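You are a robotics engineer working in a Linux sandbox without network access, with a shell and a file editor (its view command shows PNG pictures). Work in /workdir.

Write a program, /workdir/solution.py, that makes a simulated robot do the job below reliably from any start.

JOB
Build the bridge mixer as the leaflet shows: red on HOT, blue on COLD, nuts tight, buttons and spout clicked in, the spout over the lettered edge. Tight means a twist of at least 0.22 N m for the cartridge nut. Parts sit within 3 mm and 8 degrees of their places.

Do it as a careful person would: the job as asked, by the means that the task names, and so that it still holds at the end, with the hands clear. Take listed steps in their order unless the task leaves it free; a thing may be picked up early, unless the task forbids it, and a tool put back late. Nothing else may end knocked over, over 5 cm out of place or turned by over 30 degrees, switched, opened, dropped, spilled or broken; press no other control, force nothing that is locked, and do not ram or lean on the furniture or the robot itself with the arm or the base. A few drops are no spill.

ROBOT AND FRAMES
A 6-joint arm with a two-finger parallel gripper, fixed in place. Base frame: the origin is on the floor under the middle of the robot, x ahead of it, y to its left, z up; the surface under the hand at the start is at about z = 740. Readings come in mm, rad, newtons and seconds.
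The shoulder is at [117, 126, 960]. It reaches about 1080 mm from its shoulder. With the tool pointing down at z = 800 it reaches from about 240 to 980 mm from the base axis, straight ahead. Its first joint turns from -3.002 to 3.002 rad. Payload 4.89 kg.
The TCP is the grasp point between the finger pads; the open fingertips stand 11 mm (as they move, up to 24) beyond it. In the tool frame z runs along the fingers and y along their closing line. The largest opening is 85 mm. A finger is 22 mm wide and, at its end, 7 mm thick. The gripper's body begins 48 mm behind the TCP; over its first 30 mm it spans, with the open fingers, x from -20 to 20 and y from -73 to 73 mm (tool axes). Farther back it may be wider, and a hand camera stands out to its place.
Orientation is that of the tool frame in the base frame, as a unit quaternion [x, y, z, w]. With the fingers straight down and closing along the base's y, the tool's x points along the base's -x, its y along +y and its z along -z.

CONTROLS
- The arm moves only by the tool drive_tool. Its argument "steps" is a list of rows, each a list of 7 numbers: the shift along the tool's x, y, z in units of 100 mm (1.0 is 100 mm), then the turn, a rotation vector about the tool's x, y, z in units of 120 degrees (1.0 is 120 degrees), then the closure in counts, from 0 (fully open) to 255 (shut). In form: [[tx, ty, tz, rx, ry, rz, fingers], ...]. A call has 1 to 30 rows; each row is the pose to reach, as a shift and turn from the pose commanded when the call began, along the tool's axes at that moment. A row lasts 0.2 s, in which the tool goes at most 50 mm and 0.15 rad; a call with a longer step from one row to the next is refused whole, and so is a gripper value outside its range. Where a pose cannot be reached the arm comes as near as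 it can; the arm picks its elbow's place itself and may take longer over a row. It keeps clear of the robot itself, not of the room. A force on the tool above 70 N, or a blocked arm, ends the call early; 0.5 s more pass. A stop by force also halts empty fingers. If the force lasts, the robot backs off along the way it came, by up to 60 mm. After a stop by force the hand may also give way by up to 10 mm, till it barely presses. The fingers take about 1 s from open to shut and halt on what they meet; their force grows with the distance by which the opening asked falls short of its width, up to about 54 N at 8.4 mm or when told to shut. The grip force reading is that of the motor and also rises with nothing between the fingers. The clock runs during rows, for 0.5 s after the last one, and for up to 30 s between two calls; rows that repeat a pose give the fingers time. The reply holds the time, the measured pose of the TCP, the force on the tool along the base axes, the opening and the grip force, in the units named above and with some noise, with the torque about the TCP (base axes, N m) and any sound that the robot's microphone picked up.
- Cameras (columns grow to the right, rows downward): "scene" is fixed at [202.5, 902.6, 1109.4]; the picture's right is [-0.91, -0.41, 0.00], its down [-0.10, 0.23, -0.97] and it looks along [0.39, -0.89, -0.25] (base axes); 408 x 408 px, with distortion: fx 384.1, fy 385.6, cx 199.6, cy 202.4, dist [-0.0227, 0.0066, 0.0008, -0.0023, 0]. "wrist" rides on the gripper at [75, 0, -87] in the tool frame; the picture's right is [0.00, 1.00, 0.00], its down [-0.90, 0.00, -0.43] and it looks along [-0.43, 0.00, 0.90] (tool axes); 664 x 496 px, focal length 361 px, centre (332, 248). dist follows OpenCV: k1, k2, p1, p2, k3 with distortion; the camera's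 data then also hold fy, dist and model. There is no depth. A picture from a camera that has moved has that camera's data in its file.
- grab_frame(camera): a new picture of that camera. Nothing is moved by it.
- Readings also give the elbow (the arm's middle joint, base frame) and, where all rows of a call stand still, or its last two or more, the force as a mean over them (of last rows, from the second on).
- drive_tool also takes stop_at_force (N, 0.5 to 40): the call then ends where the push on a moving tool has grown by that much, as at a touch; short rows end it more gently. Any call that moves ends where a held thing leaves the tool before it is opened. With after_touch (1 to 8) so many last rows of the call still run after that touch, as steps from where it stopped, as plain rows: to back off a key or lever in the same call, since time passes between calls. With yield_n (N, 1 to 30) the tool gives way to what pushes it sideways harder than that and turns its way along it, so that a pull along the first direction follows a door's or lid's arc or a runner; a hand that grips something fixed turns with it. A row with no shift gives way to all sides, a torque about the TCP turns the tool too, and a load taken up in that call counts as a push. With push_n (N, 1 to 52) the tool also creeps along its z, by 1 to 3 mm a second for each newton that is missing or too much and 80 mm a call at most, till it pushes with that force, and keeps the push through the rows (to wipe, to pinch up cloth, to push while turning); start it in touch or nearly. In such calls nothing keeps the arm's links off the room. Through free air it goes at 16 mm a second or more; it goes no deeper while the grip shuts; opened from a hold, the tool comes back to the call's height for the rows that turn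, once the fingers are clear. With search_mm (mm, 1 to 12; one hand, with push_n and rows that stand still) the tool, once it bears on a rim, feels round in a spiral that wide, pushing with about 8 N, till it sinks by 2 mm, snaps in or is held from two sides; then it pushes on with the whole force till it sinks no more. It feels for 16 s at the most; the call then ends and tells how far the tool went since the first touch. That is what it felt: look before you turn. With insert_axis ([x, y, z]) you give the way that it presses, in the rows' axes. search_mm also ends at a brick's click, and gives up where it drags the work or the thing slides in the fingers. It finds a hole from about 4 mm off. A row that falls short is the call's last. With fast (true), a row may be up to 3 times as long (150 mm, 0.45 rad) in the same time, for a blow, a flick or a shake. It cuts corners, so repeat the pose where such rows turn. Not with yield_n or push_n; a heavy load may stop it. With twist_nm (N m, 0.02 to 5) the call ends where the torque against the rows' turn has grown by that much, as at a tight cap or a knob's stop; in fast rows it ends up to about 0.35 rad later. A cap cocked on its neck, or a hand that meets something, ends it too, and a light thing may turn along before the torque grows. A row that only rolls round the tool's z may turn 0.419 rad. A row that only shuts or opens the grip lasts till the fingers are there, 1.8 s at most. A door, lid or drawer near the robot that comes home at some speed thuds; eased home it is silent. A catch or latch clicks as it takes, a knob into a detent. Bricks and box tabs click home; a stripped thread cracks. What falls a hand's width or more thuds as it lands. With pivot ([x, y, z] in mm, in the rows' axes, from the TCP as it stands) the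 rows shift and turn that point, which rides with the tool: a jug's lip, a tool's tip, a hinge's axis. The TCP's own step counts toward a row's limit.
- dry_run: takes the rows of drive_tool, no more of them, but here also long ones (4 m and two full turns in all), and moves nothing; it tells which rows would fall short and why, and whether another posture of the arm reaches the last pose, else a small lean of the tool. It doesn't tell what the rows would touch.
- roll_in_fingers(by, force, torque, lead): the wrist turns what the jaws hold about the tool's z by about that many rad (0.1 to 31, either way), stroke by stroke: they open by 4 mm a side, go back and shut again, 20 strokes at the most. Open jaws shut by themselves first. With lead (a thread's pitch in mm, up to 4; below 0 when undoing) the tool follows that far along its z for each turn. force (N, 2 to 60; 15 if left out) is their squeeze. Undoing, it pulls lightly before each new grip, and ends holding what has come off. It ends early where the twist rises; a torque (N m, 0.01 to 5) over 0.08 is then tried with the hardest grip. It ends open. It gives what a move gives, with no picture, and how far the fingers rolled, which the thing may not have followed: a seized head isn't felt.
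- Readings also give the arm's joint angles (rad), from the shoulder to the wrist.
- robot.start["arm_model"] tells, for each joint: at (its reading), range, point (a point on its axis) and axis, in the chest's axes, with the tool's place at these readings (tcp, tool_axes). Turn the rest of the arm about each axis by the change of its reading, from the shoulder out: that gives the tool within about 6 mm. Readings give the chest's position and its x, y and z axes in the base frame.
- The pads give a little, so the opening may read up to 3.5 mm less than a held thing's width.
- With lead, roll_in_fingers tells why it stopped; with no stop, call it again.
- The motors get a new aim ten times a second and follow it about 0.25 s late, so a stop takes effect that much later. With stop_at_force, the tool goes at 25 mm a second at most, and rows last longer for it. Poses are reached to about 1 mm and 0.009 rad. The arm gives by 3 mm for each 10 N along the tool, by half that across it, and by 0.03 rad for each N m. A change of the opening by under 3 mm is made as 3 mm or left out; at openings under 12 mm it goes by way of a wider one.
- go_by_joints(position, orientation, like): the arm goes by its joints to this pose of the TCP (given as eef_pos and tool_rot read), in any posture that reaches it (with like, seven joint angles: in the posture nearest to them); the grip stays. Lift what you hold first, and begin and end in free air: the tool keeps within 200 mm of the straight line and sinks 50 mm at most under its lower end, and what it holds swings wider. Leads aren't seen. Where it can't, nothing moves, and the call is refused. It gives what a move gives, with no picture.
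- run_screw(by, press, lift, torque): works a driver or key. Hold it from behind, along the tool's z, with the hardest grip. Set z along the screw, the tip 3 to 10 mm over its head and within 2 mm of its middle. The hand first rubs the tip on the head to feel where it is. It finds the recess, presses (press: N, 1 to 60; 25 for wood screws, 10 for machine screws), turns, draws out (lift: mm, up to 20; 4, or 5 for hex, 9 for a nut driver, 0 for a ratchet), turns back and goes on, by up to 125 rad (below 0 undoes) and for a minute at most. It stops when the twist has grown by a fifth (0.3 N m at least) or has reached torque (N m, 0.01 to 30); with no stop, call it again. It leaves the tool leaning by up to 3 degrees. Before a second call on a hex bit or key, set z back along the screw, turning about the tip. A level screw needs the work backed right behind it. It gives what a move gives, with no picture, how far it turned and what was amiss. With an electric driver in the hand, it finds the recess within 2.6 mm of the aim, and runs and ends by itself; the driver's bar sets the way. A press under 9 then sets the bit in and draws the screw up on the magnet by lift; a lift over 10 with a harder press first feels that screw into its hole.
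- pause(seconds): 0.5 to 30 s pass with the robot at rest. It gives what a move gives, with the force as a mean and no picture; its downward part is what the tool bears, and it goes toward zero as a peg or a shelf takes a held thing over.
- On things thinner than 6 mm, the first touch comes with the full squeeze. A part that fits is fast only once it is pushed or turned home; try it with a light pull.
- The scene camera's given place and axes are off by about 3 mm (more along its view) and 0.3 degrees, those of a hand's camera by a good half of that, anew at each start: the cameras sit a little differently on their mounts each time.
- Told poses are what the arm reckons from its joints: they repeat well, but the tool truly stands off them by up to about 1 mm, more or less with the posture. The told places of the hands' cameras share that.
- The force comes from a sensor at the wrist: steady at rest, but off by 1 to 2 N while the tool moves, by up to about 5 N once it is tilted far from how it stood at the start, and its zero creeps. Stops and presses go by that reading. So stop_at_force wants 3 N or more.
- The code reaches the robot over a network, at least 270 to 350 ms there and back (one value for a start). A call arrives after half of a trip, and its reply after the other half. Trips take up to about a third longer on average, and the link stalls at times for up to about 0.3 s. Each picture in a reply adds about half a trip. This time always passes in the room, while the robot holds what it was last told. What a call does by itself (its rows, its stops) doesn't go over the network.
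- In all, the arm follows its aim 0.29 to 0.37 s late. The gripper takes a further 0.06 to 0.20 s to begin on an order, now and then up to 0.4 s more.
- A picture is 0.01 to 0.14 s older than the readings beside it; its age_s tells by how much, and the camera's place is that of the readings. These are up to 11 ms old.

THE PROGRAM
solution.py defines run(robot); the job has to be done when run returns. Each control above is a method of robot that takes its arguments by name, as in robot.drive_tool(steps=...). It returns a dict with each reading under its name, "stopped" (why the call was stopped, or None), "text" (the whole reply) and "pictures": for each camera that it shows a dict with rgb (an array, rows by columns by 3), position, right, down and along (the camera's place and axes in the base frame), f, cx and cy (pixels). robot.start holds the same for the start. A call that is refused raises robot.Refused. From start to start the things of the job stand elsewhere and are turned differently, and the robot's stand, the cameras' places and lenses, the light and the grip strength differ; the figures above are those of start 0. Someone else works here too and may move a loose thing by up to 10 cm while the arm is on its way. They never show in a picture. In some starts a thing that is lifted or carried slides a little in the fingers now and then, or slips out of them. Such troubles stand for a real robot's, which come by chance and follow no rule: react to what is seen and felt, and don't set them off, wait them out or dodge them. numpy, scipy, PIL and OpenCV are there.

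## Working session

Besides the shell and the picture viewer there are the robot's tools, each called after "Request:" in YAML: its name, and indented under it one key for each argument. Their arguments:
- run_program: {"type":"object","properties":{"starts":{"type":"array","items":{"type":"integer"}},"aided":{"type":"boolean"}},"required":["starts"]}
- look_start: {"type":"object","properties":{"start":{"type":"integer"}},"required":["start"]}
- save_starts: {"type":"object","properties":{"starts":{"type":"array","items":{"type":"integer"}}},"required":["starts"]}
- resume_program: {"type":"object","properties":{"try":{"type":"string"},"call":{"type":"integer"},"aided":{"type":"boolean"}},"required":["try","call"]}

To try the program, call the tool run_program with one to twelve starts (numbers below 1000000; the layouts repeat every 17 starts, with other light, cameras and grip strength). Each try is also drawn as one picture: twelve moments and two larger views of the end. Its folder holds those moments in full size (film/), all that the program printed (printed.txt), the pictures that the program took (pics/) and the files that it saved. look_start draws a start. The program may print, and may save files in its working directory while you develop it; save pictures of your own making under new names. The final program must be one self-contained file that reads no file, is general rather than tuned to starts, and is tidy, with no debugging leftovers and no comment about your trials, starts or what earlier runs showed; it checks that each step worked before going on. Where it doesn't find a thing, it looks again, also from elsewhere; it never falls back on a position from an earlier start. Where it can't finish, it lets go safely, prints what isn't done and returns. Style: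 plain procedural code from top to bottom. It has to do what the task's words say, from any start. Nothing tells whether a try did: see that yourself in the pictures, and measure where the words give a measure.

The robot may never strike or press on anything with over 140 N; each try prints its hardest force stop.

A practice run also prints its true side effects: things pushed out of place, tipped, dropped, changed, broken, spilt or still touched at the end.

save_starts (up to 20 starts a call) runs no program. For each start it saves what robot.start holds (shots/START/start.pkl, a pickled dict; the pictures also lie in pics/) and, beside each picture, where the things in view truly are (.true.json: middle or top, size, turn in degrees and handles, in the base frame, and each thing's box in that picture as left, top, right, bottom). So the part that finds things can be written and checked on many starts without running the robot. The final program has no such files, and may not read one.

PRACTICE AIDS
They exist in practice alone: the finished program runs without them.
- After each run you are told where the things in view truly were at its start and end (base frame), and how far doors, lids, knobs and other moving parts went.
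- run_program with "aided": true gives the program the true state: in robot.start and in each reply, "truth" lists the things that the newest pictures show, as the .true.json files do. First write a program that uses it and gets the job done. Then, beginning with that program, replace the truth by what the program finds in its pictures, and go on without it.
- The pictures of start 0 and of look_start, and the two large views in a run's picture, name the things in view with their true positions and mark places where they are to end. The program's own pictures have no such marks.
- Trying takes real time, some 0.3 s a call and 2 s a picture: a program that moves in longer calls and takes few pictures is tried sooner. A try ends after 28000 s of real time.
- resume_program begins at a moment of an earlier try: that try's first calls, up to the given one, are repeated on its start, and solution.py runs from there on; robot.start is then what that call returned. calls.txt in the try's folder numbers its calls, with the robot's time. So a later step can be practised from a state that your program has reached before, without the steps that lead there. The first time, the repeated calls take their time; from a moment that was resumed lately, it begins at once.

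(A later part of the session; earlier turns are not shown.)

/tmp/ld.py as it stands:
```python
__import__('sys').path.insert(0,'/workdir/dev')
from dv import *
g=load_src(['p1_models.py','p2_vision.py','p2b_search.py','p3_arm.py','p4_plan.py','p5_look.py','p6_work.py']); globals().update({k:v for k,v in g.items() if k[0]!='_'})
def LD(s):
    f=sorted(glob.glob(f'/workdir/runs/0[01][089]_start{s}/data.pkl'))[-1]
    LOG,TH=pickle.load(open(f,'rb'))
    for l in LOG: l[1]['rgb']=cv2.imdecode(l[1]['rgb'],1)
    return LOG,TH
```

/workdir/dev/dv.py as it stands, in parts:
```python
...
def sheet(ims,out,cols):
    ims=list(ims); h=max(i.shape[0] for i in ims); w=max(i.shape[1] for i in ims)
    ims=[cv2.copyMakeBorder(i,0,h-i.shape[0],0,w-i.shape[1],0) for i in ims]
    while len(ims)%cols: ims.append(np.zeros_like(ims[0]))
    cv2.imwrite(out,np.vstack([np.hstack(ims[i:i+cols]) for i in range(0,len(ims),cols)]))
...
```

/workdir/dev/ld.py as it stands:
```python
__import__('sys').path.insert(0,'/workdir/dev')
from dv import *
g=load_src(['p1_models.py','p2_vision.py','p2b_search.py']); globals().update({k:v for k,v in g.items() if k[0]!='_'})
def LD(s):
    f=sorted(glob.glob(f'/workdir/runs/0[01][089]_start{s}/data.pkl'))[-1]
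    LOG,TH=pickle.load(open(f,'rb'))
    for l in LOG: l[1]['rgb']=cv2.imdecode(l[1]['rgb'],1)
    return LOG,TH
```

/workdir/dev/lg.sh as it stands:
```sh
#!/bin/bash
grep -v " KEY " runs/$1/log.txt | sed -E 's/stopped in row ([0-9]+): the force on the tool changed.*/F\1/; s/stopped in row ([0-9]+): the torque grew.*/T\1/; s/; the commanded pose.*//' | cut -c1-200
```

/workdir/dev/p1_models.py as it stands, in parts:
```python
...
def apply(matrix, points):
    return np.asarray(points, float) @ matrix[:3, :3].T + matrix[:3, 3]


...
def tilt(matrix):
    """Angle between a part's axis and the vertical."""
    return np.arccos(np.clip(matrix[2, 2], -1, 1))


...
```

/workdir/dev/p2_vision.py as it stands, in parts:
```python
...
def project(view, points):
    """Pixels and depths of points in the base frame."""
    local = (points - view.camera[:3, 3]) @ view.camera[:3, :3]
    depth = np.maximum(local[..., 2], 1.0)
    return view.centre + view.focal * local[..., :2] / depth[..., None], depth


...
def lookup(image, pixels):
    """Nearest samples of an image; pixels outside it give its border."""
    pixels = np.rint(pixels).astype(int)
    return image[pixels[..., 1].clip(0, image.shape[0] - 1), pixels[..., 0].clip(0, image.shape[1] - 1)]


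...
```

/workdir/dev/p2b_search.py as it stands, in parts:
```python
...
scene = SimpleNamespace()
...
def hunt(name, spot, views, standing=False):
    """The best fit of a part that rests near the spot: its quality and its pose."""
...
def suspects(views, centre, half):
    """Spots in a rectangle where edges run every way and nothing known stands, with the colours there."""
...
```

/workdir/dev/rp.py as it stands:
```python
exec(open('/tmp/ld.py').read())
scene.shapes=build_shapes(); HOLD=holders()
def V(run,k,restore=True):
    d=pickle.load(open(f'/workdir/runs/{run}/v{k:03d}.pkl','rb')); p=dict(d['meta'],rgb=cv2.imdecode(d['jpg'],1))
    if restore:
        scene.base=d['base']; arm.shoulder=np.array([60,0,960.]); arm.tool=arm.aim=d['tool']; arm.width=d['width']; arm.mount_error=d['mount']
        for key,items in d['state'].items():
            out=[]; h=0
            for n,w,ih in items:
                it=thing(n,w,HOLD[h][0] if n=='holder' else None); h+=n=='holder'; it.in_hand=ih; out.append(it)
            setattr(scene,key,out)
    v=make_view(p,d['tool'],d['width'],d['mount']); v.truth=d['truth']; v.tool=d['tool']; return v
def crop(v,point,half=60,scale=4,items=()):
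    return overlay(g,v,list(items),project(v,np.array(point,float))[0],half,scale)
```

View /tmp/o.png

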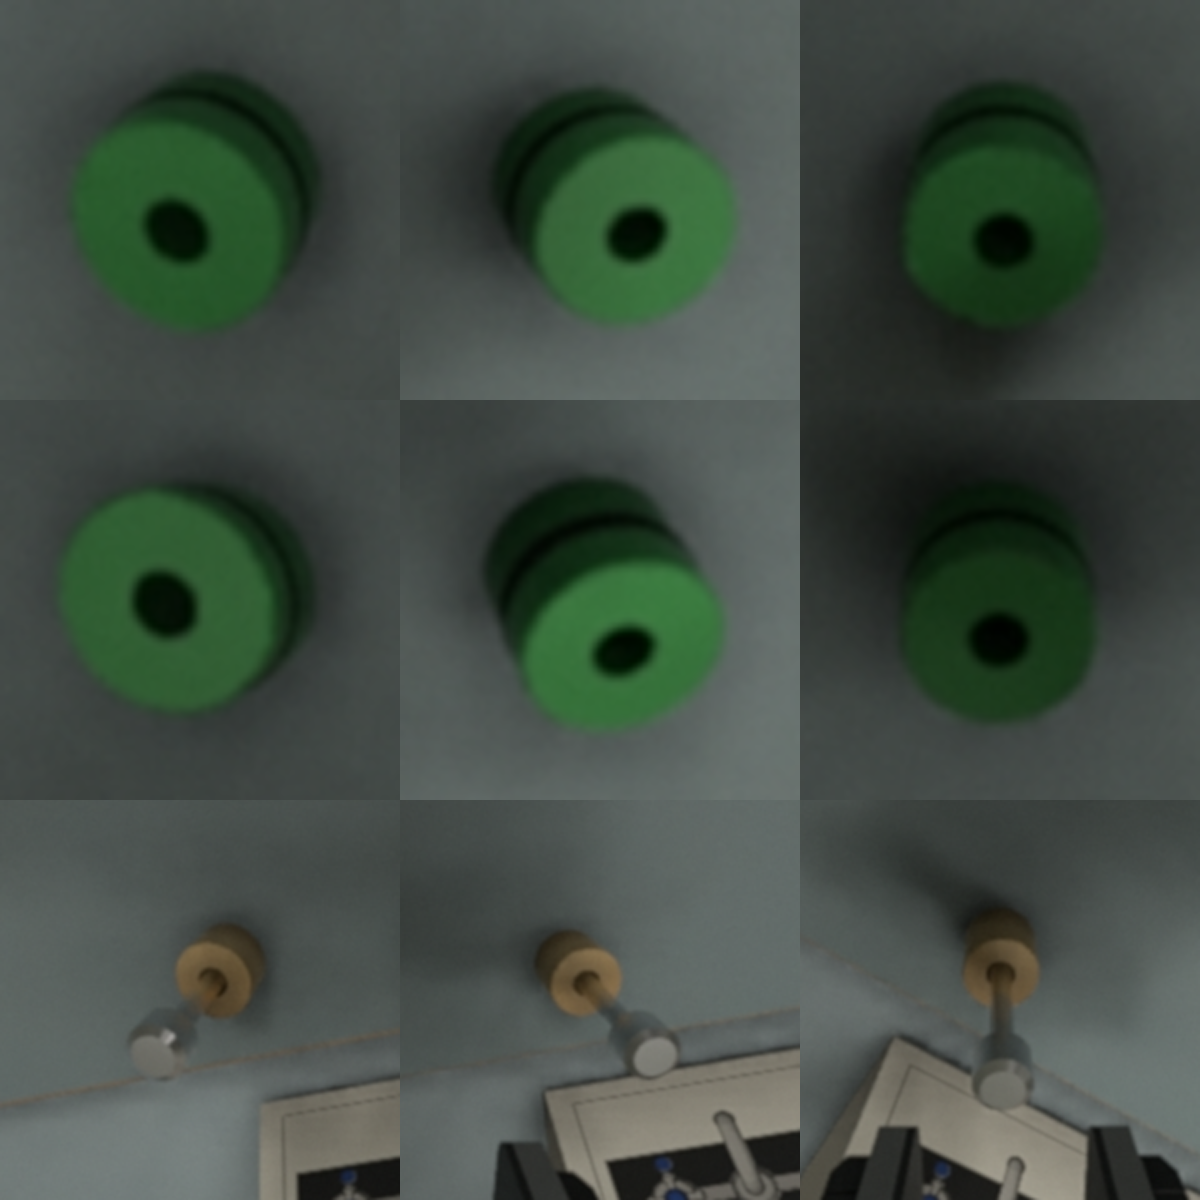

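```bash
cd /workdir; for s in 0 3; do echo "== $s"; dev/lg.sh 012_start$s | grep -v -E "above|base shift| in \(|near " | cut -c1-175; done
```

```text
== 0
  25 p8 base (609.9 -15.3 751.7) mount (0.6 0.7 1.7) leaflet (846.8 -41.9 739.7)
  89 p23 stock missing [] real 456
 128 p25 inspect red cartridge 0.50 0.53 0.53 moved (0.3 0.0 -1.2) ERR(-0.6 -0.4 -0.9) tilt 83/84 yaw-30
 128 p25 grasp PARK w14 p67 l16 o16 (441.4 -368.4 752.1)
 140 p26 width 14.80 14.60
 149 p27 hold w14.8 q0.46 ERR(-0.1 -0.1 0.3) tilt 0/1 yaw+2 firm (0.0 -0.1 0.0)(-0.0 0.2 -0.1) q0.49 slid (-0.4 -0.0 0.1)(-0.0 1.0 -0.2) q0.51 
 152 p27 set down (-0.3 0.6 0.9) F2
 163 p29 inspect red cartridge 0.54 0.56 0.53 moved (0.2 -0.3 -0.9) ERR(-0.2 -0.9 -0.3) tilt 0/0 yaw-3
 163 p29 grasp direct w8 p0 l0 o16 (390.8 -335.9 774.7)
 173 p30 width 8.10 8
 179 p31 hold w8.1 q0.41 ERR(-0.3 0.1 -0.2) tilt 0/0 yaw+0 firm (-0.3 -0.0 -0.1)(0.0 0.1 -0.0) q0.49 slid (-1.2 -0.0 1.6)(0.0 0.8 -0.0) q0.52 
 186 p31 lowered 0.23 (0.5 -0.4) (0.0 -0.2 19.0) None
 189 p32 sits red cartridge 0.46 (0.2 -0.1 -1.9) 0.17 0.00 moved (-0.1 0.1 -2.1) ERR(-0.1 -0.5 -2.2) tilt 0/0 yaw+0
 189 p32 ===== done red cartridge
 197 p34 inspect blue cartridge 0.55 0.59 0.56 moved (-0.6 -0.5 0.0) ERR(0.3 -0.4 -0.3) tilt 0/0 yaw-2
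 197 p34 grasp direct w8 p0 l0 o16 (696.3 6.6 786.7)
 208 p35 width 8.10 8
 214 p36 hold w8.1 q0.38 ERR(0.7 -0.3 0.2) tilt 0/0 yaw+0 firm (-0.0 -0.0 -0.0)(0.0 0.1 -0.0) q0.39 slid (-0.6 -0.0 1.7)(0.0 0.9 -0.0) q0.46 
 221 p36 lowered 0.44 (0.9 -0.0) (0.8 -0.4 0.8) F1
 224 p37 sits blue cartridge 0.62 (0.1 -0.2 -0.0) 0.38 0.00 moved (-0.4 -0.0 -0.5) ERR(0.2 -0.7 -0.3) tilt 0/0 yaw+0
 224 p37 ===== done blue cartridge
 231 p39 inspect nut 0.65 0.67 0.65 moved (0.5 -0.3 -0.1) ERR(0.5 -0.3 -0.2) tilt 0/0
 231 p39 grasp direct w34 p0 l0 o16 (474.5 193.7 747.8)
 242 p40 width 33.10 34
 247 p41 hold w33.1 q0.51 ERR(0.3 -0.7 -0.3) tilt 0/0 firm (0.1 -0.1 0.0)(-0.0 -0.1 0.0) q0.54 slid (0.2 -0.1 -0.2)(-0.0 -1.0 -0.0) q0.56 
 255 p41 lowered -0.23 (0.2 0.1) (0.2 0.0 0.8) F3
 270 p41 stroke 2 5.91 0.03 (-0.3 0.1 -1.4) 16.40 None
 282 p41 stroke 1 5.90 0.02 (-0.2 0.2 -3.0) 17.00 None
 296 p41 stroke 0 5.90 0.03 (-0.1 0.1 -3.5) 16.20 None
 310 p41 stroke 0 1.27 -0.30 (-0.4 -0.6 -1.4) 53.90 T22
 313 p42 sits nut 0.70 (0.5 0.1 0.1) 0.26 0.00 moved (-0.0 0.1 -4.2) ERR(0.2 -0.2 -0.2) tilt 0/0
 313 p42 ===== done nut
 321 p44 inspect nut 0.70 0.71 0.69 moved (-1.0 -0.2 0.8) ERR(-0.1 -0.7 -0.3) tilt 0/0
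 321 p44 grasp direct w34 p0 l0 o16 (461.9 -165.7 747.7)
 335 p45 width 33.10 34
 340 p46 hold w33.1 q0.48 ERR(-0.1 0.2 -0.8) tilt 0/1 firm (-0.1 -0.1 -0.1)(-0.0 -0.7 0.0) q0.58 slid (-0.1 -0.1 -0.2)(-0.0 -1.6 0.0) q0.56 
 347 p46 lowered 0.03 (0.0 0.0) (1.2 -0.2 0.5) F3
 364 p46 stroke 2 5.90 0.03 (0.3 -0.1 -1.3) 17.40 None
 377 p46 stroke 1 5.90 0.05 (-0.1 0.2 -1.3) 16.40 None
 390 p46 stroke 0 5.91 0.03 (-0.1 -0.0 -3.5) 15.80 None
 405 p46 stroke 0 1.30 -0.27 (0.2 -0.0 -1.2) 53.90 T23
 408 p47 sits nut 0.64 (-0.4 0.1 -0.1) 0.15 0.00 moved (0.2 0.3 -4.6) ERR(-0.3 -0.2 -0.3) tilt 0/0
 408 p47 ===== done nut
 416 p49 inspect shroud 0.43 0.44 0.45 moved (-0.2 0.1 0.5) ERR(0.3 -0.6 -0.3) tilt 0/0
 416 p49 grasp direct w42 p0 l0 o16 (738.3 -139.6 768.7)
 430 p50 width 41.20 42
 436 p51 hold w41.2 q0.37 ERR(0.3 -0.6 0.8) tilt 0/0 firm (0.1 -0.1 0.2)(-0.0 -0.4 0.0) q0.54 slid (-0.4 -0.1 0.8)(0.0 0.2 -0.0) q0.51 
 444 p51 lowered 0.40 (-0.4 0.3) (-0.1 0.2 1.3) F3
 447 p52 sits shroud 0.56 (-0.1 0.2 -0.1) 0.18 0.00 moved (0.2 -0.0 -0.5) ERR(0.5 -0.1 -0.4) tilt 0/0
 447 p52 ===== done shroud
 456 p54 inspect shroud 0.58 0.58 0.58 moved (0.4 0.6 -0.7) ERR(0.5 -0.1 -0.7) tilt 0/0
 456 p54 grasp direct w42 p0 l0 o16 (569.5 366.9 756.3)
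 465 p55 TROUBLE it has been moved
 472 p57 inspect shroud 0.04 0.08 0.08 moved (14.3 -14.4 4.4) ERR(-32.2 -97.5 3.7) tilt 22/0
 487 p61 stock missing [] real 1135
 499 p63 inspect shroud 0.57 0.60 0.60 moved (0.2 -0.2 0.2) ERR(0.5 -0.6 -0.3) tilt 0/0
 499 p63 grasp direct w42 p0 l0 o16 (616.5 449.4 756.7)
 513 p64 width 42.30 42
 521 p65 hold w42.3 q0.42 ERR(0.3 -0.6 0.3) tilt 0/0 firm (-0.0 -0.1 0.1)(-0.0 -0.5 -0.0) q0.47 slid (0.0 -0.1 0.0)(0.0 -1.0 0.0) q0.52 
 528 p65 lowered 0.50 (0.3 0.4) (0.3 0.1 1.2) F3
 531 p66 sits shroud 0.49 (-0.3 -0.2 -2.0) 0.32 0.00 moved (0.5 0.0 -2.5) ERR(1.0 -0.4 -2.3) tilt 0/0
 531 p66 ===== done shroud
 540 p68 inspect handle 0.54 0.55 0.52 moved (0.1 -0.4 -0.1) ERR(0.5 -0.4 -0.4) tilt 0/0 yaw+0
 540 p68 grasp direct w36 p0 l0 o16 (627.5 249.6 760.6)
 551 p69 width 36.00 36
 556 p70 hold w36.0 q0.16 ERR(-0.7 0.6 -0.3) tilt 0/0 yaw+0 firm (-0.6 -0.1 -0.4)(-0.0 0.2 -0.1) q0.59 slid (-0.6 -0.1 -0.4)(-0.0 0.2 -0.2) q0.58 
 562 p70 lowered 16.23 (0.7 -0.4) (-0.2 -0.2 -0.1) F1
 569 p70 TEXT ['the tool went since the first touch: [-0.7, -0.5, 0.0]']
 569 p70 STOP stopped in row 3: it sank and bears again, or is held from two sides
 569 p70 searched 0.43 (-0.0 -0.3)
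 572 p71 sits handle 0.59 (0.2 -0.3 0.2) 0.30 0.61 moved (0.3 0.1 -0.2) ERR(-0.2 -0.6 -0.1) tilt 0/0 yaw+0
 572 p71 ===== done handle
 580 p73 inspect handle 0.57 0.57 0.56 moved (0.2 -0.2 0.5) ERR(-0.1 -0.6 -0.4) tilt 0/0 yaw+0
 580 p73 grasp direct w36 p0 l0 o16 (630.9 -322.6 760.6)
 591 p74 width 36.00 36
 597 p75 hold w36.0 q0.41 ERR(-0.3 0.4 -0.1) tilt 0/0 yaw+0 firm (-0.2 -0.1 -0.1)(-0.0 -0.1 -0.2) q0.58 slid (-0.4 -0.1 0.1)(-0.0 -0.4 -0.3) q0.58 
 603 p75 lowered 0.44 (0.0 -0.3) (0.2 -0.1 0.5) F1
 606 p76 sits handle 0.58 (-0.8 -0.2 1.7) 0.12 0.00 moved (-0.3 0.5 1.3) ERR(-0.6 -0.5 1.4) tilt 0/0 yaw+0
 606 p76 ===== done handle
 613 p78 inspect red button 0.77 0.77 0.77 moved (0.0 -0.2 0.4) ERR(0.2 -0.5 0.1) tilt 0/0
 613 p78 grasp direct w21 p0 l0 o16 (735.2 -45.5 758.1)
 626 p79 width 20.90 21
 631 p80 hold w20.9 q0.42 ERR(-0.1 -0.5 -0.6) tilt 0/0 firm (-0.1 -0.0 -0.1)(-0.0 0.1 0.0) q0.52 slid (-0.4 -0.0 0.3)(-0.0 0.7 0.0) q0.55 
 637 p80 lowered 1.15 (0.2 0.1) (0.5 -0.3 0.5) F1
 648 p80 TEXT ['heard: snap']
 648 p80 pressed (610.1 63.2 900.8) (-4.6 0.8 24.7) True
 652 p81 sits red button 0.61 (0.1 -0.0 0.0) 0.10 0.00 moved (-0.1 -0.3 -1.1) ERR(-0.3 -0.3 -0.4) tilt 0/0
 652 p81 ===== done red button
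 659 p83 inspect blue button 0.71 0.72 0.72 moved (0.2 -0.3 -0.0) ERR(0.3 -0.5 0.1) tilt 0/0
 659 p83 grasp direct w21 p0 l0 o16 (788.3 185.5 758.1)
 675 p84 width 20.30 21
 681 p85 hold w20.3 q0.57 ERR(-0.3 -0.2 -0.2) tilt 0/0 firm (-0.1 -0.0 0.0)(0.0 0.1 0.0) q0.56 slid (-1.0 -0.0 1.3)(0.0 -0.3 0.0) q0.64 
 687 p85 lowered 1.11 (0.6 0.2) (-0.1 0.1 1.0) F1
 697 p85 TEXT ['heard: snap']
 697 p85 pressed (609.6 -93.2 900.9) (-3.9 0.0 25.7) True
 702 p86 sits blue button 0.66 (0.4 -0.3 -1.8) 0.12 0.00 moved (0.8 -0.3 -2.9) ERR(0.6 -0.6 -2.2) tilt 0/0
 702 p86 ===== done blue button
 710 p88 inspect limiter 0.63 0.63 0.61 moved (-0.1 -0.4 0.6) ERR(-0.0 -0.7 -0.0) tilt 0/0
 710 p88 grasp direct w18 p0 l0 o16 (807.0 -318.7 760.0)
 747 p89 width 17.70 18
 755 p90 hold w17.7 q0.51 ERR(0.0 -0.5 0.0) tilt 0/0 firm (0.1 -0.0 0.1)(-0.0 -0.0 -0.0) q0.57 slid (-0.1 -0.0 0.2)(-0.0 -0.3 -0.0) q0.57 
 760 p90 lowered 0.05 (-0.3 0.2) (0.2 0.5 0.8) None
 766 p91 green (12.5 22.4 23.3) (0.7 1.8 2.4)
 766 p91 ===== done limiter
 773 p93 inspect ring 0.68 0.67 0.64 moved (0.6 -0.0 0.5) ERR(0.5 -0.2 -0.4) tilt 0/0
 773 p93 grasp direct w35 p0 l0 o16 (783.5 234.8 759.6)
 789 p94 width 34.80 35.60
 796 p95 hold w34.8 q0.48 ERR(0.4 0.1 -0.7) tilt 0/0 firm (-0.2 -0.1 -0.1)(0.0 0.3 -0.0) q0.51 slid (-0.1 -0.1 -0.4)(-0.0 1.2 0.0) q0.54 
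 802 p95 lowered -0.52 (0.1 0.5) (0.4 1.1 1.1) F1
 805 p96 sits ring 0.78 (-0.4 0.3 -0.1) 0.31 0.00 moved (-0.3 -0.2 0.4) ERR(0.6 -1.0 -0.4) tilt 0/0
 805 p96 ===== done ring
 813 p98 inspect lift rod 0.47 0.47 0.47 moved (-0.0 0.7 -1.1) ERR(1.0 0.4 -0.6) tilt 1/0
 813 p98 grasp direct w13 p0 l1 o16 (786.0 -214.6 792.4)
 823 p99 width 13.90 13.80
 829 p100 hold w13.9 q0.41 ERR(1.2 0.2 0.2) tilt 0/1 firm (0.0 -0.1 0.0)(-0.0 -0.1 0.0) q0.44 slid (-0.1 -0.1 0.0)(-0.0 -0.3 0.0) q0.43 
 834 p100 lowered 30.21 (-0.3 -0.2) (0.7 0.2 0.7) F1
 852 p100 TEXT ['the tool went since the first touch: [2.1, -1.6, -1.1]']
 852 p100 searched 29.32 (3.1 -0.8)
 853 p100 lowered 29.22 (2.4 -1.5) (0.9 1.0 1.4) F1
 865 p100 TEXT ['the tool went since the first touch: [2.5, 1.9, -26.0]']
 865 p100 STOP stopped in row 3: it sank and bears again, or is held from two sides
 865 p100 searched 3.24 (5.8 1.8)
 867 p100 lowered 1.84 (5.9 1.8) (-0.1 -0.2 -1.3) F1
 870 p101 sits lift rod 0.43 (0.2 0.1 3.9) 0.98 0.00 moved (-5.2 -1.1 2.0) ERR(-1.7 -0.9 3.7) tilt 0/0
 877 p103 sits lift rod 0.41 (-0.3 -0.2 -0.0) 1.04 0.00 moved (-4.7 -0.9 -1.9) ERR(-1.2 -0.7 -0.2) tilt 1/0
 877 p103 ===== done lift rod
 886 p105 inspect spout 0.49 0.49 0.49 moved (0.1 -0.2 -0.1) ERR(0.3 0.1 -1.4) tilt 84/84
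 886 p105 grasp direct w17 p45 l39 o16 (786.3 366.1 755.6)
 903 p106 width 17.70 17.70
 915 p107 hold w17.7 q0.47 ERR(0.4 -0.1 -0.2) tilt 0/1 firm (-0.3 -0.0 0.1)(0.2 -0.2 -0.3) q0.57 slid (-0.4 -0.1 0.1)(0.2 -0.3 -0.4) q0.59 
 921 p107 lowered 1.67 (0.3 0.2) (0.3 1.9 1.0) F1
 924 p107 pressed (612.6 -30.0 881.8) (-0.8 2.7 23.4) False
 927 p107 TEXT ['heard: snap']
 927 p107 pressed (612.4 -30.7 873.9) (-3.4 4.3 36.5) True
 931 p108 sits spout 0.63 (-0.5 0.4 0.0) 0.26 0.07 moved (-0.4 1.3 6.3) ERR(0.4 -0.3 -1.7) tilt 0/0
 931 p108 ===== done spout
 936 p108 end real 2033
== 3
  25 p8 base (759.4 85.8 751.5) mount (-0.7 0.4 -0.5) leaflet (1002.3 84.5 739.5)
  88 p23 stock missing [] real 442
 127 p25 inspect red cartridge 0.53 0.46 0.53 moved (-0.1 0.2 -0.1) ERR(0.1 1.3 0.3) tilt 0/0 yaw-2
 127 p25 grasp direct w8 p0 l0 o16 (633.1 -260.7 775.3)
 138 p26 width 8.10 8
 144 p27 hold w8.1 q0.36 ERR(-0.2 0.6 -0.5) tilt 0/0 yaw+0 firm (-0.0 -0.0 -0.0)(-0.0 0.3 0.0) q0.36 slid (-1.4 -0.0 3.1)(0.0 1.2 -0.0) q0.45 
 150 p27 lowered 0.16 (0.5 -0.1) (-2.3 -0.2 16.7) None
 154 p28 sits red cartridge 0.54 (-0.1 -0.1 1.9) 0.31 0.00 moved (-0.3 -0.0 1.7) ERR(-0.6 0.8 1.4) tilt 0/0 yaw+0
 154 p28 ===== done red cartridge
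 161 p30 inspect blue cartridge 0.61 0.61 0.60 moved (-0.2 0.1 -0.1) ERR(-0.3 1.1 -0.5) tilt 0/0 yaw-3
 161 p30 grasp direct w8 p0 l0 o16 (952.7 70.1 786.5)
 171 p31 width 8.10 8
 176 p32 hold w8.1 q0.40 ERR(-0.1 1.2 0.1) tilt 0/1 yaw+0 firm (0.0 -0.0 -0.0)(-0.0 0.3 0.0) q0.42 slid (0.3 -0.0 0.2)(0.0 1.2 0.0) q0.50 
 182 p32 lowered 0.21 (0.9 -0.2) (-0.9 1.2 18.8) None
 186 p33 sits blue cartridge 0.50 (0.3 0.0 2.0) 0.27 0.00 moved (-0.7 0.1 1.8) ERR(-0.6 0.8 1.5) tilt 0/0 yaw-1
 186 p33 ===== done blue cartridge
 194 p35 inspect nut 0.67 0.66 0.65 moved (0.0 0.2 -0.1) ERR(-1.0 0.6 -0.4) tilt 0/0
 194 p35 grasp direct w34 p0 l0 o16 (663.0 313.6 759.6)
 209 p36 width 34.50 34
 214 p37 hold w34.5 q0.58 ERR(-0.3 0.8 -0.4) tilt 0/0 firm (0.1 -0.0 0.0)(-0.0 0.1 0.0) q0.59 slid (0.1 -0.0 0.0)(-0.0 0.8 0.0) q0.56 
 221 p37 lowered -0.12 (0.7 -0.1) (0.0 -0.4 0.9) F3
 237 p37 stroke 2 5.90 0.03 (-0.3 0.1 -1.2) 16.70 None
 250 p37 stroke 1 5.90 0.05 (0.4 0.2 -3.2) 19.90 None
 264 p37 stroke 0 5.91 0.01 (-0.8 0.3 -3.2) 19.50 None
 280 p37 stroke 0 1.70 -0.30 (-0.8 -0.1 -0.8) 63.80 T30
 284 p38 sits nut 0.69 (0.1 0.1 0.0) 0.19 0.00 moved (-0.2 0.1 -4.4) ERR(-0.4 0.8 -0.4) tilt 0/0
 284 p38 ===== done nut
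 292 p40 inspect nut 0.69 0.70 0.67 moved (0.1 0.6 -0.7) ERR(0.1 1.2 -0.4) tilt 0/0
 292 p40 grasp direct w34 p0 l0 o16 (721.1 -148.8 759.6)
 304 p41 width 33.10 34
 309 p42 hold w33.1 q0.61 ERR(-0.1 0.4 -0.6) tilt 0/0 firm (0.1 -0.0 0.1)(-0.0 0.1 0.0) q0.59 slid (0.2 -0.0 0.1)(0.0 -0.5 0.0) q0.62 
 317 p42 lowered -0.26 (-0.0 -0.1) (0.2 -0.4 0.4) F3
 333 p42 stroke 2 5.90 0.03 (-0.1 0.1 -1.6) 24.50 None
 345 p42 stroke 1 5.90 0.01 (-0.1 0.0 -2.8) 18.90 None
 358 p42 stroke 0 5.90 0.02 (0.5 0.0 -3.5) 23.40 None
 372 p42 stroke 0 1.27 -0.38 (0.4 0.2 -1.3) 63.40 T23
 375 p43 sits nut 0.72 (0.3 0.2 0.1) 0.26 0.00 moved (0.2 0.0 -4.2) ERR(-0.5 1.0 -0.4) tilt 0/0
 375 p43 ===== done nut
 383 p45 inspect shroud 0.55 0.55 0.54 moved (0.4 -0.0 0.4) ERR(-0.3 1.4 -0.5) tilt 0/0
 383 p45 grasp direct w42 p0 l0 o16 (931.7 -64.6 768.5)
 397 p46 width 41.20 42
 403 p47 hold w41.2 q0.24 ERR(-0.4 0.5 0.1) tilt 0/0 firm (0.3 0.0 0.3)(-0.0 -0.3 -0.0) q0.47 slid (0.4 0.0 0.2)(-0.0 -0.7 -0.1) q0.53 
 411 p47 lowered 0.18 (-0.2 0.4) (0.1 -0.4 0.4) F3
 414 p48 sits shroud 0.54 (-0.0 0.5 -1.9) 0.47 0.00 moved (0.6 -0.0 -2.1) ERR(-0.4 0.3 -2.5) tilt 0/0
 414 p48 ===== done shroud
 422 p50 inspect shroud 0.63 0.64 0.62 moved (-0.2 0.0 -0.0) ERR(-1.0 0.6 -0.5) tilt 0/0
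 422 p50 grasp direct w42 p0 l0 o16 (714.0 472.6 756.5)
 435 p51 width 42.30 42
 444 p52 hold w42.3 q0.59 ERR(0.2 0.8 0.2) tilt 0/0 firm (0.0 0.0 0.1)(-0.0 -0.4 -0.0) q0.62 slid (0.2 0.0 -0.2)(-0.0 -1.3 -0.1) q0.67 
 452 p52 lowered 0.08 (-0.2 0.6) (0.0 -0.4 0.5) F3
 455 p53 sits shroud 0.42 (0.7 0.5 -0.1) 0.12 0.00 moved (0.4 -0.3 -0.2) ERR(0.1 0.2 -0.7) tilt 0/0
 455 p53 ===== done shroud
 463 p55 inspect handle 0.53 0.53 0.52 moved (-0.4 0.2 0.0) ERR(-1.0 0.7 -0.5) tilt 0/0 yaw+0
 463 p55 grasp direct w36 p0 l0 o16 (779.0 331.7 760.5)
 473 p56 width 36.10 36
 479 p57 hold w36.1 q0.54 ERR(-0.8 0.8 -0.6) tilt 0/0 yaw+0 firm (0.0 0.0 0.1)(0.0 -0.0 0.1) q0.53 slid (-0.2 0.0 0.4)(0.0 -0.1 0.2) q0.54 
 485 p57 lowered 0.20 (0.2 0.1) (0.2 -0.4 0.3) F1
 488 p58 sits handle 0.58 (0.2 0.0 0.1) 0.10 0.16 moved (0.2 -0.2 -0.1) ERR(-0.2 0.8 -0.4) tilt 0/0 yaw+0
 488 p58 ===== done handle
 496 p60 inspect handle 0.52 0.52 0.50 moved (-0.6 0.2 0.8) ERR(-0.2 1.6 -0.5) tilt 0/0 yaw+0
 496 p60 grasp direct w36 p7 l7 o16 (964.8 -190.4 760.5)
 506 p61 width 36.10 36
 512 p62 hold w36.1 q0.20 ERR(-0.2 0.8 -0.2) tilt 0/1 yaw+0 firm (0.5 0.0 0.3)(0.0 -0.8 -0.1) q0.55 slid (0.8 0.0 0.0)(0.0 -1.9 -0.2) q0.61 
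 518 p62 lowered -0.34 (0.0 -0.0) (-0.2 -0.5 0.3) F1
 521 p63 sits handle 0.59 (0.1 0.3 -0.0) 0.18 0.64 moved (-0.1 0.1 0.3) ERR(-0.6 0.1 -0.6) tilt 0/0 yaw+0
 521 p63 ===== done handle
 528 p65 inspect red button 0.77 0.76 0.74 moved (0.1 0.1 0.0) ERR(-0.5 0.9 -0.1) tilt 0/0
 528 p65 grasp direct w21 p0 l0 o16 (848.5 214.9 757.9)
 541 p66 width 20.70 21
 546 p67 hold w20.7 q0.55 ERR(-0.2 1.0 -0.4) tilt 0/0 firm (0.0 -0.0 0.1)(-0.0 0.0 0.0) q0.57 slid (-0.9 0.0 1.5)(-0.0 -0.6 -0.0) q0.63 
 552 p67 TEXT ['heard: snap']
 552 p67 lowered -0.17 (0.4 -0.2) (0.2 -1.1 -1.9) F1
 554 p68 sits red button 0.61 (-0.0 0.0 -0.0) 0.09 0.00 moved (0.0 -0.1 0.1) ERR(-0.5 0.8 -0.7) tilt 0/0
 554 p68 ===== done red button
 561 p70 inspect blue button 0.73 0.73 0.70 moved (-0.0 0.2 -0.0) ERR(-0.3 1.2 -0.1) tilt 0/0
 561 p70 grasp direct w21 p0 l0 o16 (884.7 53.2 757.9)
 574 p71 width 20.70 21
 579 p72 hold w20.7 q0.54 ERR(-0.5 0.4 -0.0) tilt 0/0 firm (0.1 0.0 0.1)(-0.0 -0.0 -0.0) q0.60 slid (-0.2 0.0 0.5)(-0.0 -0.3 -0.0) q0.64 
 585 p72 lowered 0.76 (0.8 0.2) (0.6 -0.3 1.8) F1
 596 p72 TEXT ['heard: snap']
 596 p72 pressed (759.4 7.7 900.1) (-5.6 1.1 25.3) True
 600 p73 sits blue button 0.55 (0.4 0.1 0.2) 0.11 0.00 moved (-0.6 -0.0 -0.6) ERR(-0.4 0.9 -0.5) tilt 0/0
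 600 p73 ===== done blue button
 607 p75 inspect limiter 0.66 0.67 0.66 moved (0.2 0.4 0.4) ERR(0.2 1.4 -0.2) tilt 0/0
 607 p75 grasp direct w18 p0 l0 o16 (888.2 -229.6 759.8)
 645 p76 width 17.90 18
 652 p77 hold w17.9 q0.55 ERR(-0.4 0.2 -0.1) tilt 0/0 firm (0.1 0.0 0.1)(0.0 -0.1 0.0) q0.65 slid (0.1 0.0 0.3)(0.0 0.3 -0.0) q0.66 
 657 p77 lowered 0.49 (-0.2 -0.4) (0.5 -0.1 0.2) None
 663 p78 green (16.5 21.8 23.6) (0.7 1.3 1.9)
 663 p78 ===== done limiter
 670 p80 inspect ring 0.59 0.60 0.58 moved (0.1 0.4 0.3) ERR(-0.8 0.9 -0.6) tilt 0/0
 670 p80 grasp direct w35 p0 l0 o16 (888.2 344.9 759.4)
 689 p81 width 35.20 35.60
 695 p82 hold w35.2 q0.39 ERR(-0.6 0.7 0.2) tilt 0/0 firm (0.1 0.0 0.4)(0.0 0.9 -0.0) q0.48 slid (-0.3 0.0 0.9)(0.0 1.1 -0.0) q0.54 
 701 p82 lowered 0.35 (0.1 0.5) (0.4 0.2 0.8) F1
 704 p83 sits ring 0.77 (-0.0 0.8 0.1) 0.43 0.00 moved (-0.2 -0.1 -0.2) ERR(-0.6 0.6 -0.4) tilt 0/0
 704 p83 ===== done ring
 712 p85 inspect lift rod 0.45 0.45 0.44 moved (0.6 0.4 -0.3) ERR(0.0 0.9 -0.0) tilt 0/0
 712 p85 grasp direct w13 p0 l0 o16 (935.0 -114.1 793.0)
 721 p86 width 14.00 13.80
 727 p87 hold w14.0 q0.37 ERR(-0.2 0.4 -0.6) tilt 0/0 firm (0.1 -0.0 0.1)(-0.0 -0.5 -0.0) q0.49 slid (-0.0 0.0 0.0)(-0.1 -1.0 -0.1) q0.48 
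 734 p87 lowered 0.47 (1.6 0.2) (0.1 -0.2 0.8) F1
 737 p88 sits lift rod 0.48 (0.1 0.1 3.9) 0.32 0.00 moved (-1.5 -0.4 3.5) ERR(-2.3 0.5 3.6) tilt 0/0
 744 p90 sits lift rod 0.43 (-0.5 0.0 0.1) 1.38 0.00 moved (-0.9 -0.3 -0.4) ERR(-1.7 0.7 -0.3) tilt 1/0
 744 p90 ===== done lift rod
 752 p92 inspect spout 0.54 0.54 0.54 moved (0.4 0.4 -0.4) ERR(-1.2 1.1 -1.4) tilt 89/90
 752 p92 grasp direct w17 p52 l37 o16 (801.8 443.1 759.6)
 768 p93 width 17.90 17.70
 781 p94 hold w17.9 q0.47 ERR(0.8 0.7 -1.2) tilt 0/0 firm (-0.0 -0.0 -0.3)(0.1 0.1 0.1) q0.61 slid (0.0 0.0 -0.4)(0.1 0.1 0.1) q0.62 
 787 p94 lowered 1.36 (0.5 0.4) (0.5 1.3 1.0) F1
 790 p94 TEXT ['heard: snap']
 790 p94 pressed (759.9 71.0 880.0) (-2.7 3.7 21.1) True
 794 p95 sits spout 0.65 (0.3 0.2 0.2) 0.25 0.02 moved (0.2 0.2 0.1) ERR(-0.2 1.0 -1.7) tilt 0/0
 794 p95 ===== done spout
 799 p95 end real 1786
```

```bash
cd /workdir; for r in 011_start1 011_start2 012_start0 012_start3 012_start4 012_start6 012_start9 012_start14; do echo "== $r"; dev/lg.sh $r | grep -E "TROUBLE|SLID|searched|PARK" | grep -v "not to be seen" | cut -c1-170 | head -20; done; dev/lg.sh 012_start6 | awk '/done lift rod/{f=1} f'
```

```text
== 011_start1
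== 011_start2
== 012_start0
 128 p25 grasp PARK w14 p67 l16 o16 (441.4 -368.4 752.1)
 465 p55 TROUBLE it has been moved
 569 p70 searched 0.43 (-0.0 -0.3)
 852 p100 searched 29.32 (3.1 -0.8)
 865 p100 searched 3.24 (5.8 1.8)
== 012_start3
== 012_start4
 201 p36 TROUBLE it has been moved
 565 p71 searched -1.62 (0.7 0.5)
 821 p101 hold w18.9 q0.07 ERR(0.9 1.2 -4.9) tilt 0/5 firm (0.0 -0.0 0.0)(-0.0 -0.1 0.0) q0.08 slid (5.6 -0.0 2.8)(0.0 20.7 -0.3) q0.21 SLID
 850 p105 TROUBLE it does not sit in its place
== 012_start6
 194 p35 grasp PARK w34 p52 l39 o16 (529.5 253.2 757.1)
 813 p94 grasp PARK w20 p97 l0 o15 (864.1 355.4 756.8)
== 012_start9
 536 p67 hold w20.9 q0.39 ERR(-0.8 -0.0 -0.5) tilt 0/0 firm (-0.0 -0.0 0.0)(-0.0 0.1 0.0) q0.40 slid (-1.3 -0.0 1.7)(0.0 -0.6 0.0) q0.54 SLID
 642 p76 TROUBLE stopped in row 8: the held thing left the tool
 703 p84 TROUBLE stopped in row 8: the held thing left the tool
 844 p103 searched 2.80 (1.0 -1.4)
 863 p103 searched -5.30 (2.0 -7.2)
 873 p106 TROUBLE it does not sit in its place
== 012_start14
 493 p60 grasp PARK w58 p59 l31 o16 (879.4 -284.2 757.2)
 647 p79 grasp PARK w18 p89 l1 o16 (896.0 -193.5 748.4)
 679 p83 grasp PARK w18 p97 l5 o16 (700.5 -204.9 759.5)
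 712 p87 grasp PARK w18 p97 l5 o16 (460.5 -285.6 748.0)
 743 p91 grasp PARK w18 p97 l5 o16 (460.2 -224.6 747.9)
 773 p95 grasp PARK w18 p97 l5 o16 (460.5 -285.3 747.7)
 804 p99 grasp PARK w18 p97 l5 o16 (459.6 -225.3 748.3)
 835 p103 grasp PARK w18 p97 l5 o16 (461.2 -284.8 747.9)
 865 p107 grasp PARK w18 p97 l5 o16 (460.2 -224.5 748.2)
 896 p111 grasp PARK w18 p97 l5 o16 (461.0 -285.2 747.7)
 805 p92 ===== done lift rod
 813 p94 inspect spout 0.54 0.54 0.54 moved (0.5 -0.2 0.4) ERR(0.1 -0.6 -1.2) tilt 97/97
 813 p94 grasp PARK w20 p97 l0 o15 (864.1 355.4 756.8)
 834 p95 near spout 0.48 0.50 moved (0.3 0.0 -0.2) ERR(0.3 -0.6 -1.4) tilt 97/97
 837 p95 in (-0.2 -0.4 0.3) None
 839 p95 width 20.90 20.80
 847 p96 hold w20.9 q0.36 ERR(1.0 0.0 -1.7) tilt 97/98 firm (-0.1 0.1 -0.5)(-0.1 0.0 -0.1) q0.47 slid (-0.1 0.0 -0.9)(-0.0 -0.4 -0.1) q0.46 
 850 p96 set down (0.7 -0.2 -0.3) F2
 860 p98 inspect spout 0.47 0.57 0.48 moved (0.4 -2.2 -4.2) ERR(0.3 0.2 -0.9) tilt 94/95
 860 p98 grasp direct w17 p45 l49 o16 (399.3 352.2 753.1)
 870 p99 near spout 0.54 0.43 moved (-0.4 -0.6 0.6) ERR(-0.0 -0.4 -0.3) tilt 95/95
 873 p99 in (-0.2 0.1 0.7) None
 875 p99 width 18.00 17.70
 890 p100 hold w18.0 q0.29 ERR(0.6 0.7 -0.1) tilt 0/1 firm (0.5 -0.0 0.2)(-0.0 -0.3 0.1) q0.44 slid (1.0 0.0 0.5)(-0.1 -1.1 -0.3) q0.46 
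 890 p100 base shift (0.2 -0.1 -0.0) 0.56
 893 p100 above (-0.0 -0.2 -0.1)
 897 p100 lowered 1.68 (0.5 0.1) (-1.1 0.0 -0.4) F1
 899 p100 pressed (660.6 20.4 883.0) (-2.8 0.4 22.7) False
 902 p100 TEXT ['heard: snap']
 902 p100 pressed (660.5 19.9 863.6) (-3.5 0.7 28.8) True
 907 p101 sits spout 0.45 (0.2 0.3 -0.1) 0.26 0.85 moved (-0.4 1.0 18.8) ERR(0.3 0.1 -1.9) tilt 0/0
 907 p101 ===== done spout
 912 p101 end real 1956
```

```bash
cd /workdir; cat > /tmp/a1.py <<'E'
exec(open('/workdir/dev/rp.py').read())
import cv2
ims=[]
for k in range(104,131):
    v=V('012_start9',k)
    t=[t for t in v.truth if 'rod' in t['name']]
    if not t: continue
    t=t[0]; px,d=project(v,np.array(t['centre']))
    if lookup(v.free,px): ims.append(crop(v,t['centre'],100,2)); print(k,d)
sheet(ims[:9],'/tmp/o.png',3)
E
export OMP_NUM_THREADS=1 OPENBLAS_NUM_THREADS=1; python3 /tmp/a1.py
```

```text
104 248.1741762528858
105 267.74090220198707
106 277.38356903591534
116 360.00936109437856
121 305.0913295503276
122 347.5732843301906
127 257.85101009938114
```

View /tmp/o.png

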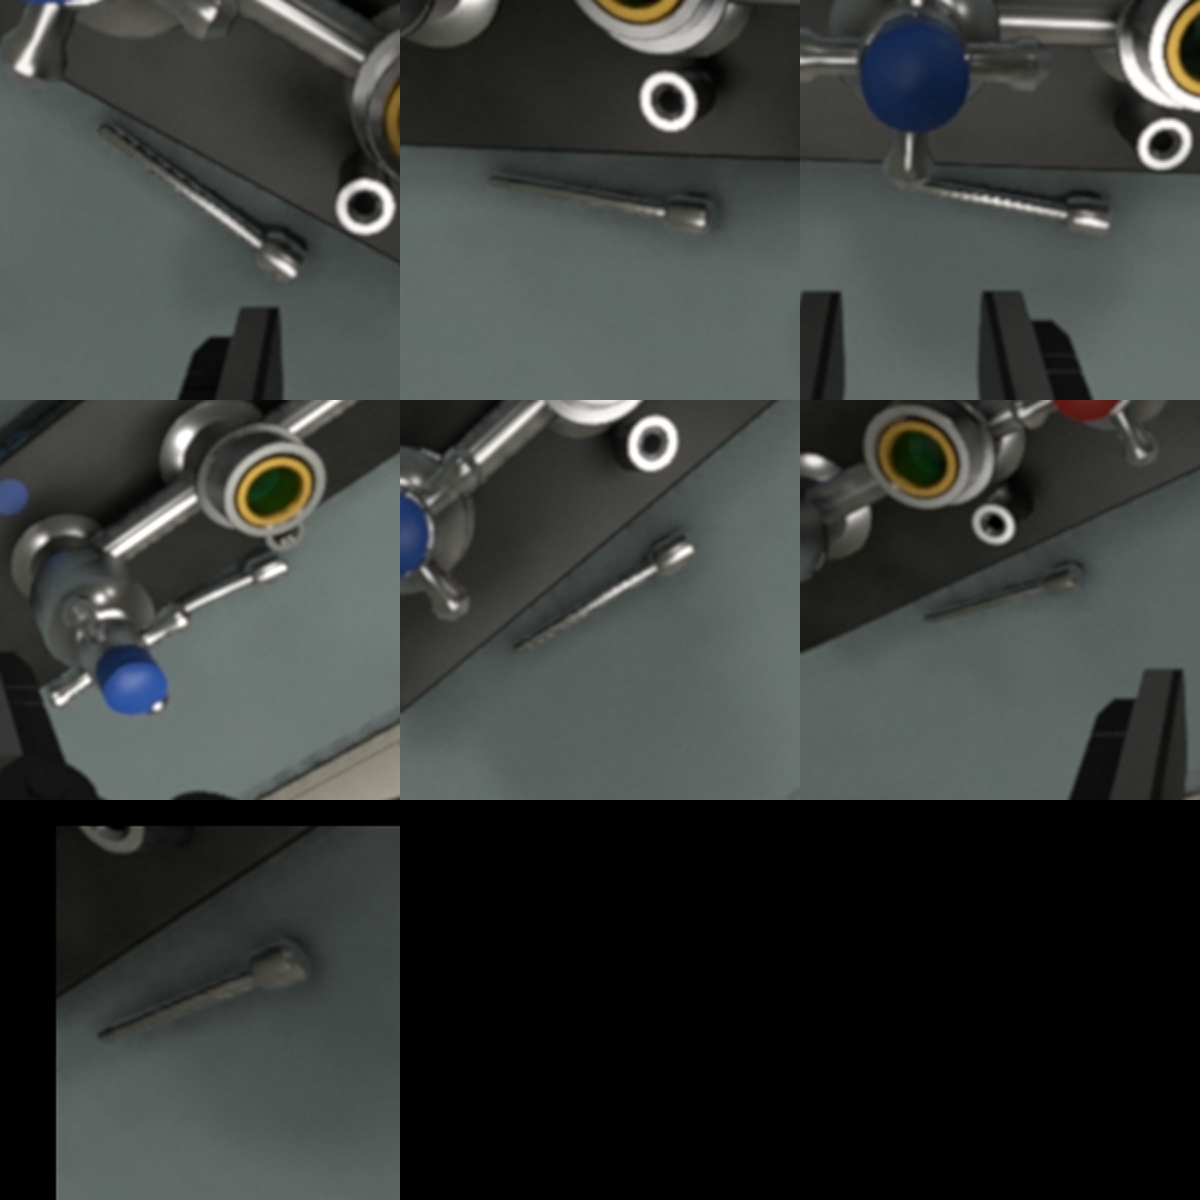

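```bash
cd /workdir; ls runs/011_start1 | head -5; cat runs/011_start*/printed.txt | grep -i -E "left the tool|moved|slip" | cut -c1-160 | head -20; cat > /tmp/a2.py <<'E'
exec(open('/workdir/dev/rp.py').read())
views=[V('012_start9',k) for k in range(107,131)]
T=np.array([834,-5,757.])
t=time.time(); S=suspects(views,apply(scene.base,(40,10,0)),(420,640)); print(time.time()-t)
for c,p,l in [s for s in S if s[0]==0][:14]: print(c,p.round(),round(l,2),np.linalg.norm((p-T)[:2]).round())
m=scene.shapes['lift rod']; print(m.mark,m.middle)
for sp in (T,T+[0,30,0]):
    t=time.time(); f,w=hunt('lift rod',sp,views); print(f,apply(w,m.middle),np.degrees(tilt(w)),time.time()-t)
E
export OMP_NUM_THREADS=1 OPENBLAS_NUM_THREADS=1; python3 /tmp/a2.py
```

```text
calls.txt
film
film.png
log.txt
pics
handle: stopped in row 7: the held thing left the tool; the commanded pose is now the measured one
ring: stopped in row 6: the held thing left the tool; the commanded pose is now the measured one
shroud: the shroud has moved
2.0408923625946045
0 [ 382. -212.  752.] 0.34 497.0
0 [837.  38. 764.] 0.32 43.0
0 [ 382. -357.  752.] 0.28 573.0
0 [652. 373. 764.] 0.27 419.0
0 [ 382. -487.  752.] 0.26 661.0
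0 [382. 413. 752.] 0.22 615.0
0 [ 382. -452.  752.] 0.2 636.0
0 [382. -97. 752.] 0.2 461.0
0 [382. -12. 752.] 0.2 452.0
0 [ 652. -297.  764.] 0.19 344.0
0 [382. 543. 752.] 0.19 710.0
0 [957. 368. 764.] 0.18 393.0
0 [382. 233. 752.] 0.18 511.0
0 [1162.  288.  752.] 0.15 440.0
[ 2.08051972e-01 -9.89307646e-17  5.05272277e+01] [ 0.         -0.13974924 41.5       ]
0.3351414170079535 [830.05556079  -5.35252658 754.33042033] 97.51992703662849 1.3503923416137695
0.32431048863429746 [831.30158297  -4.25349799 753.65083466] 85.60041897404099 1.347247838973999
```

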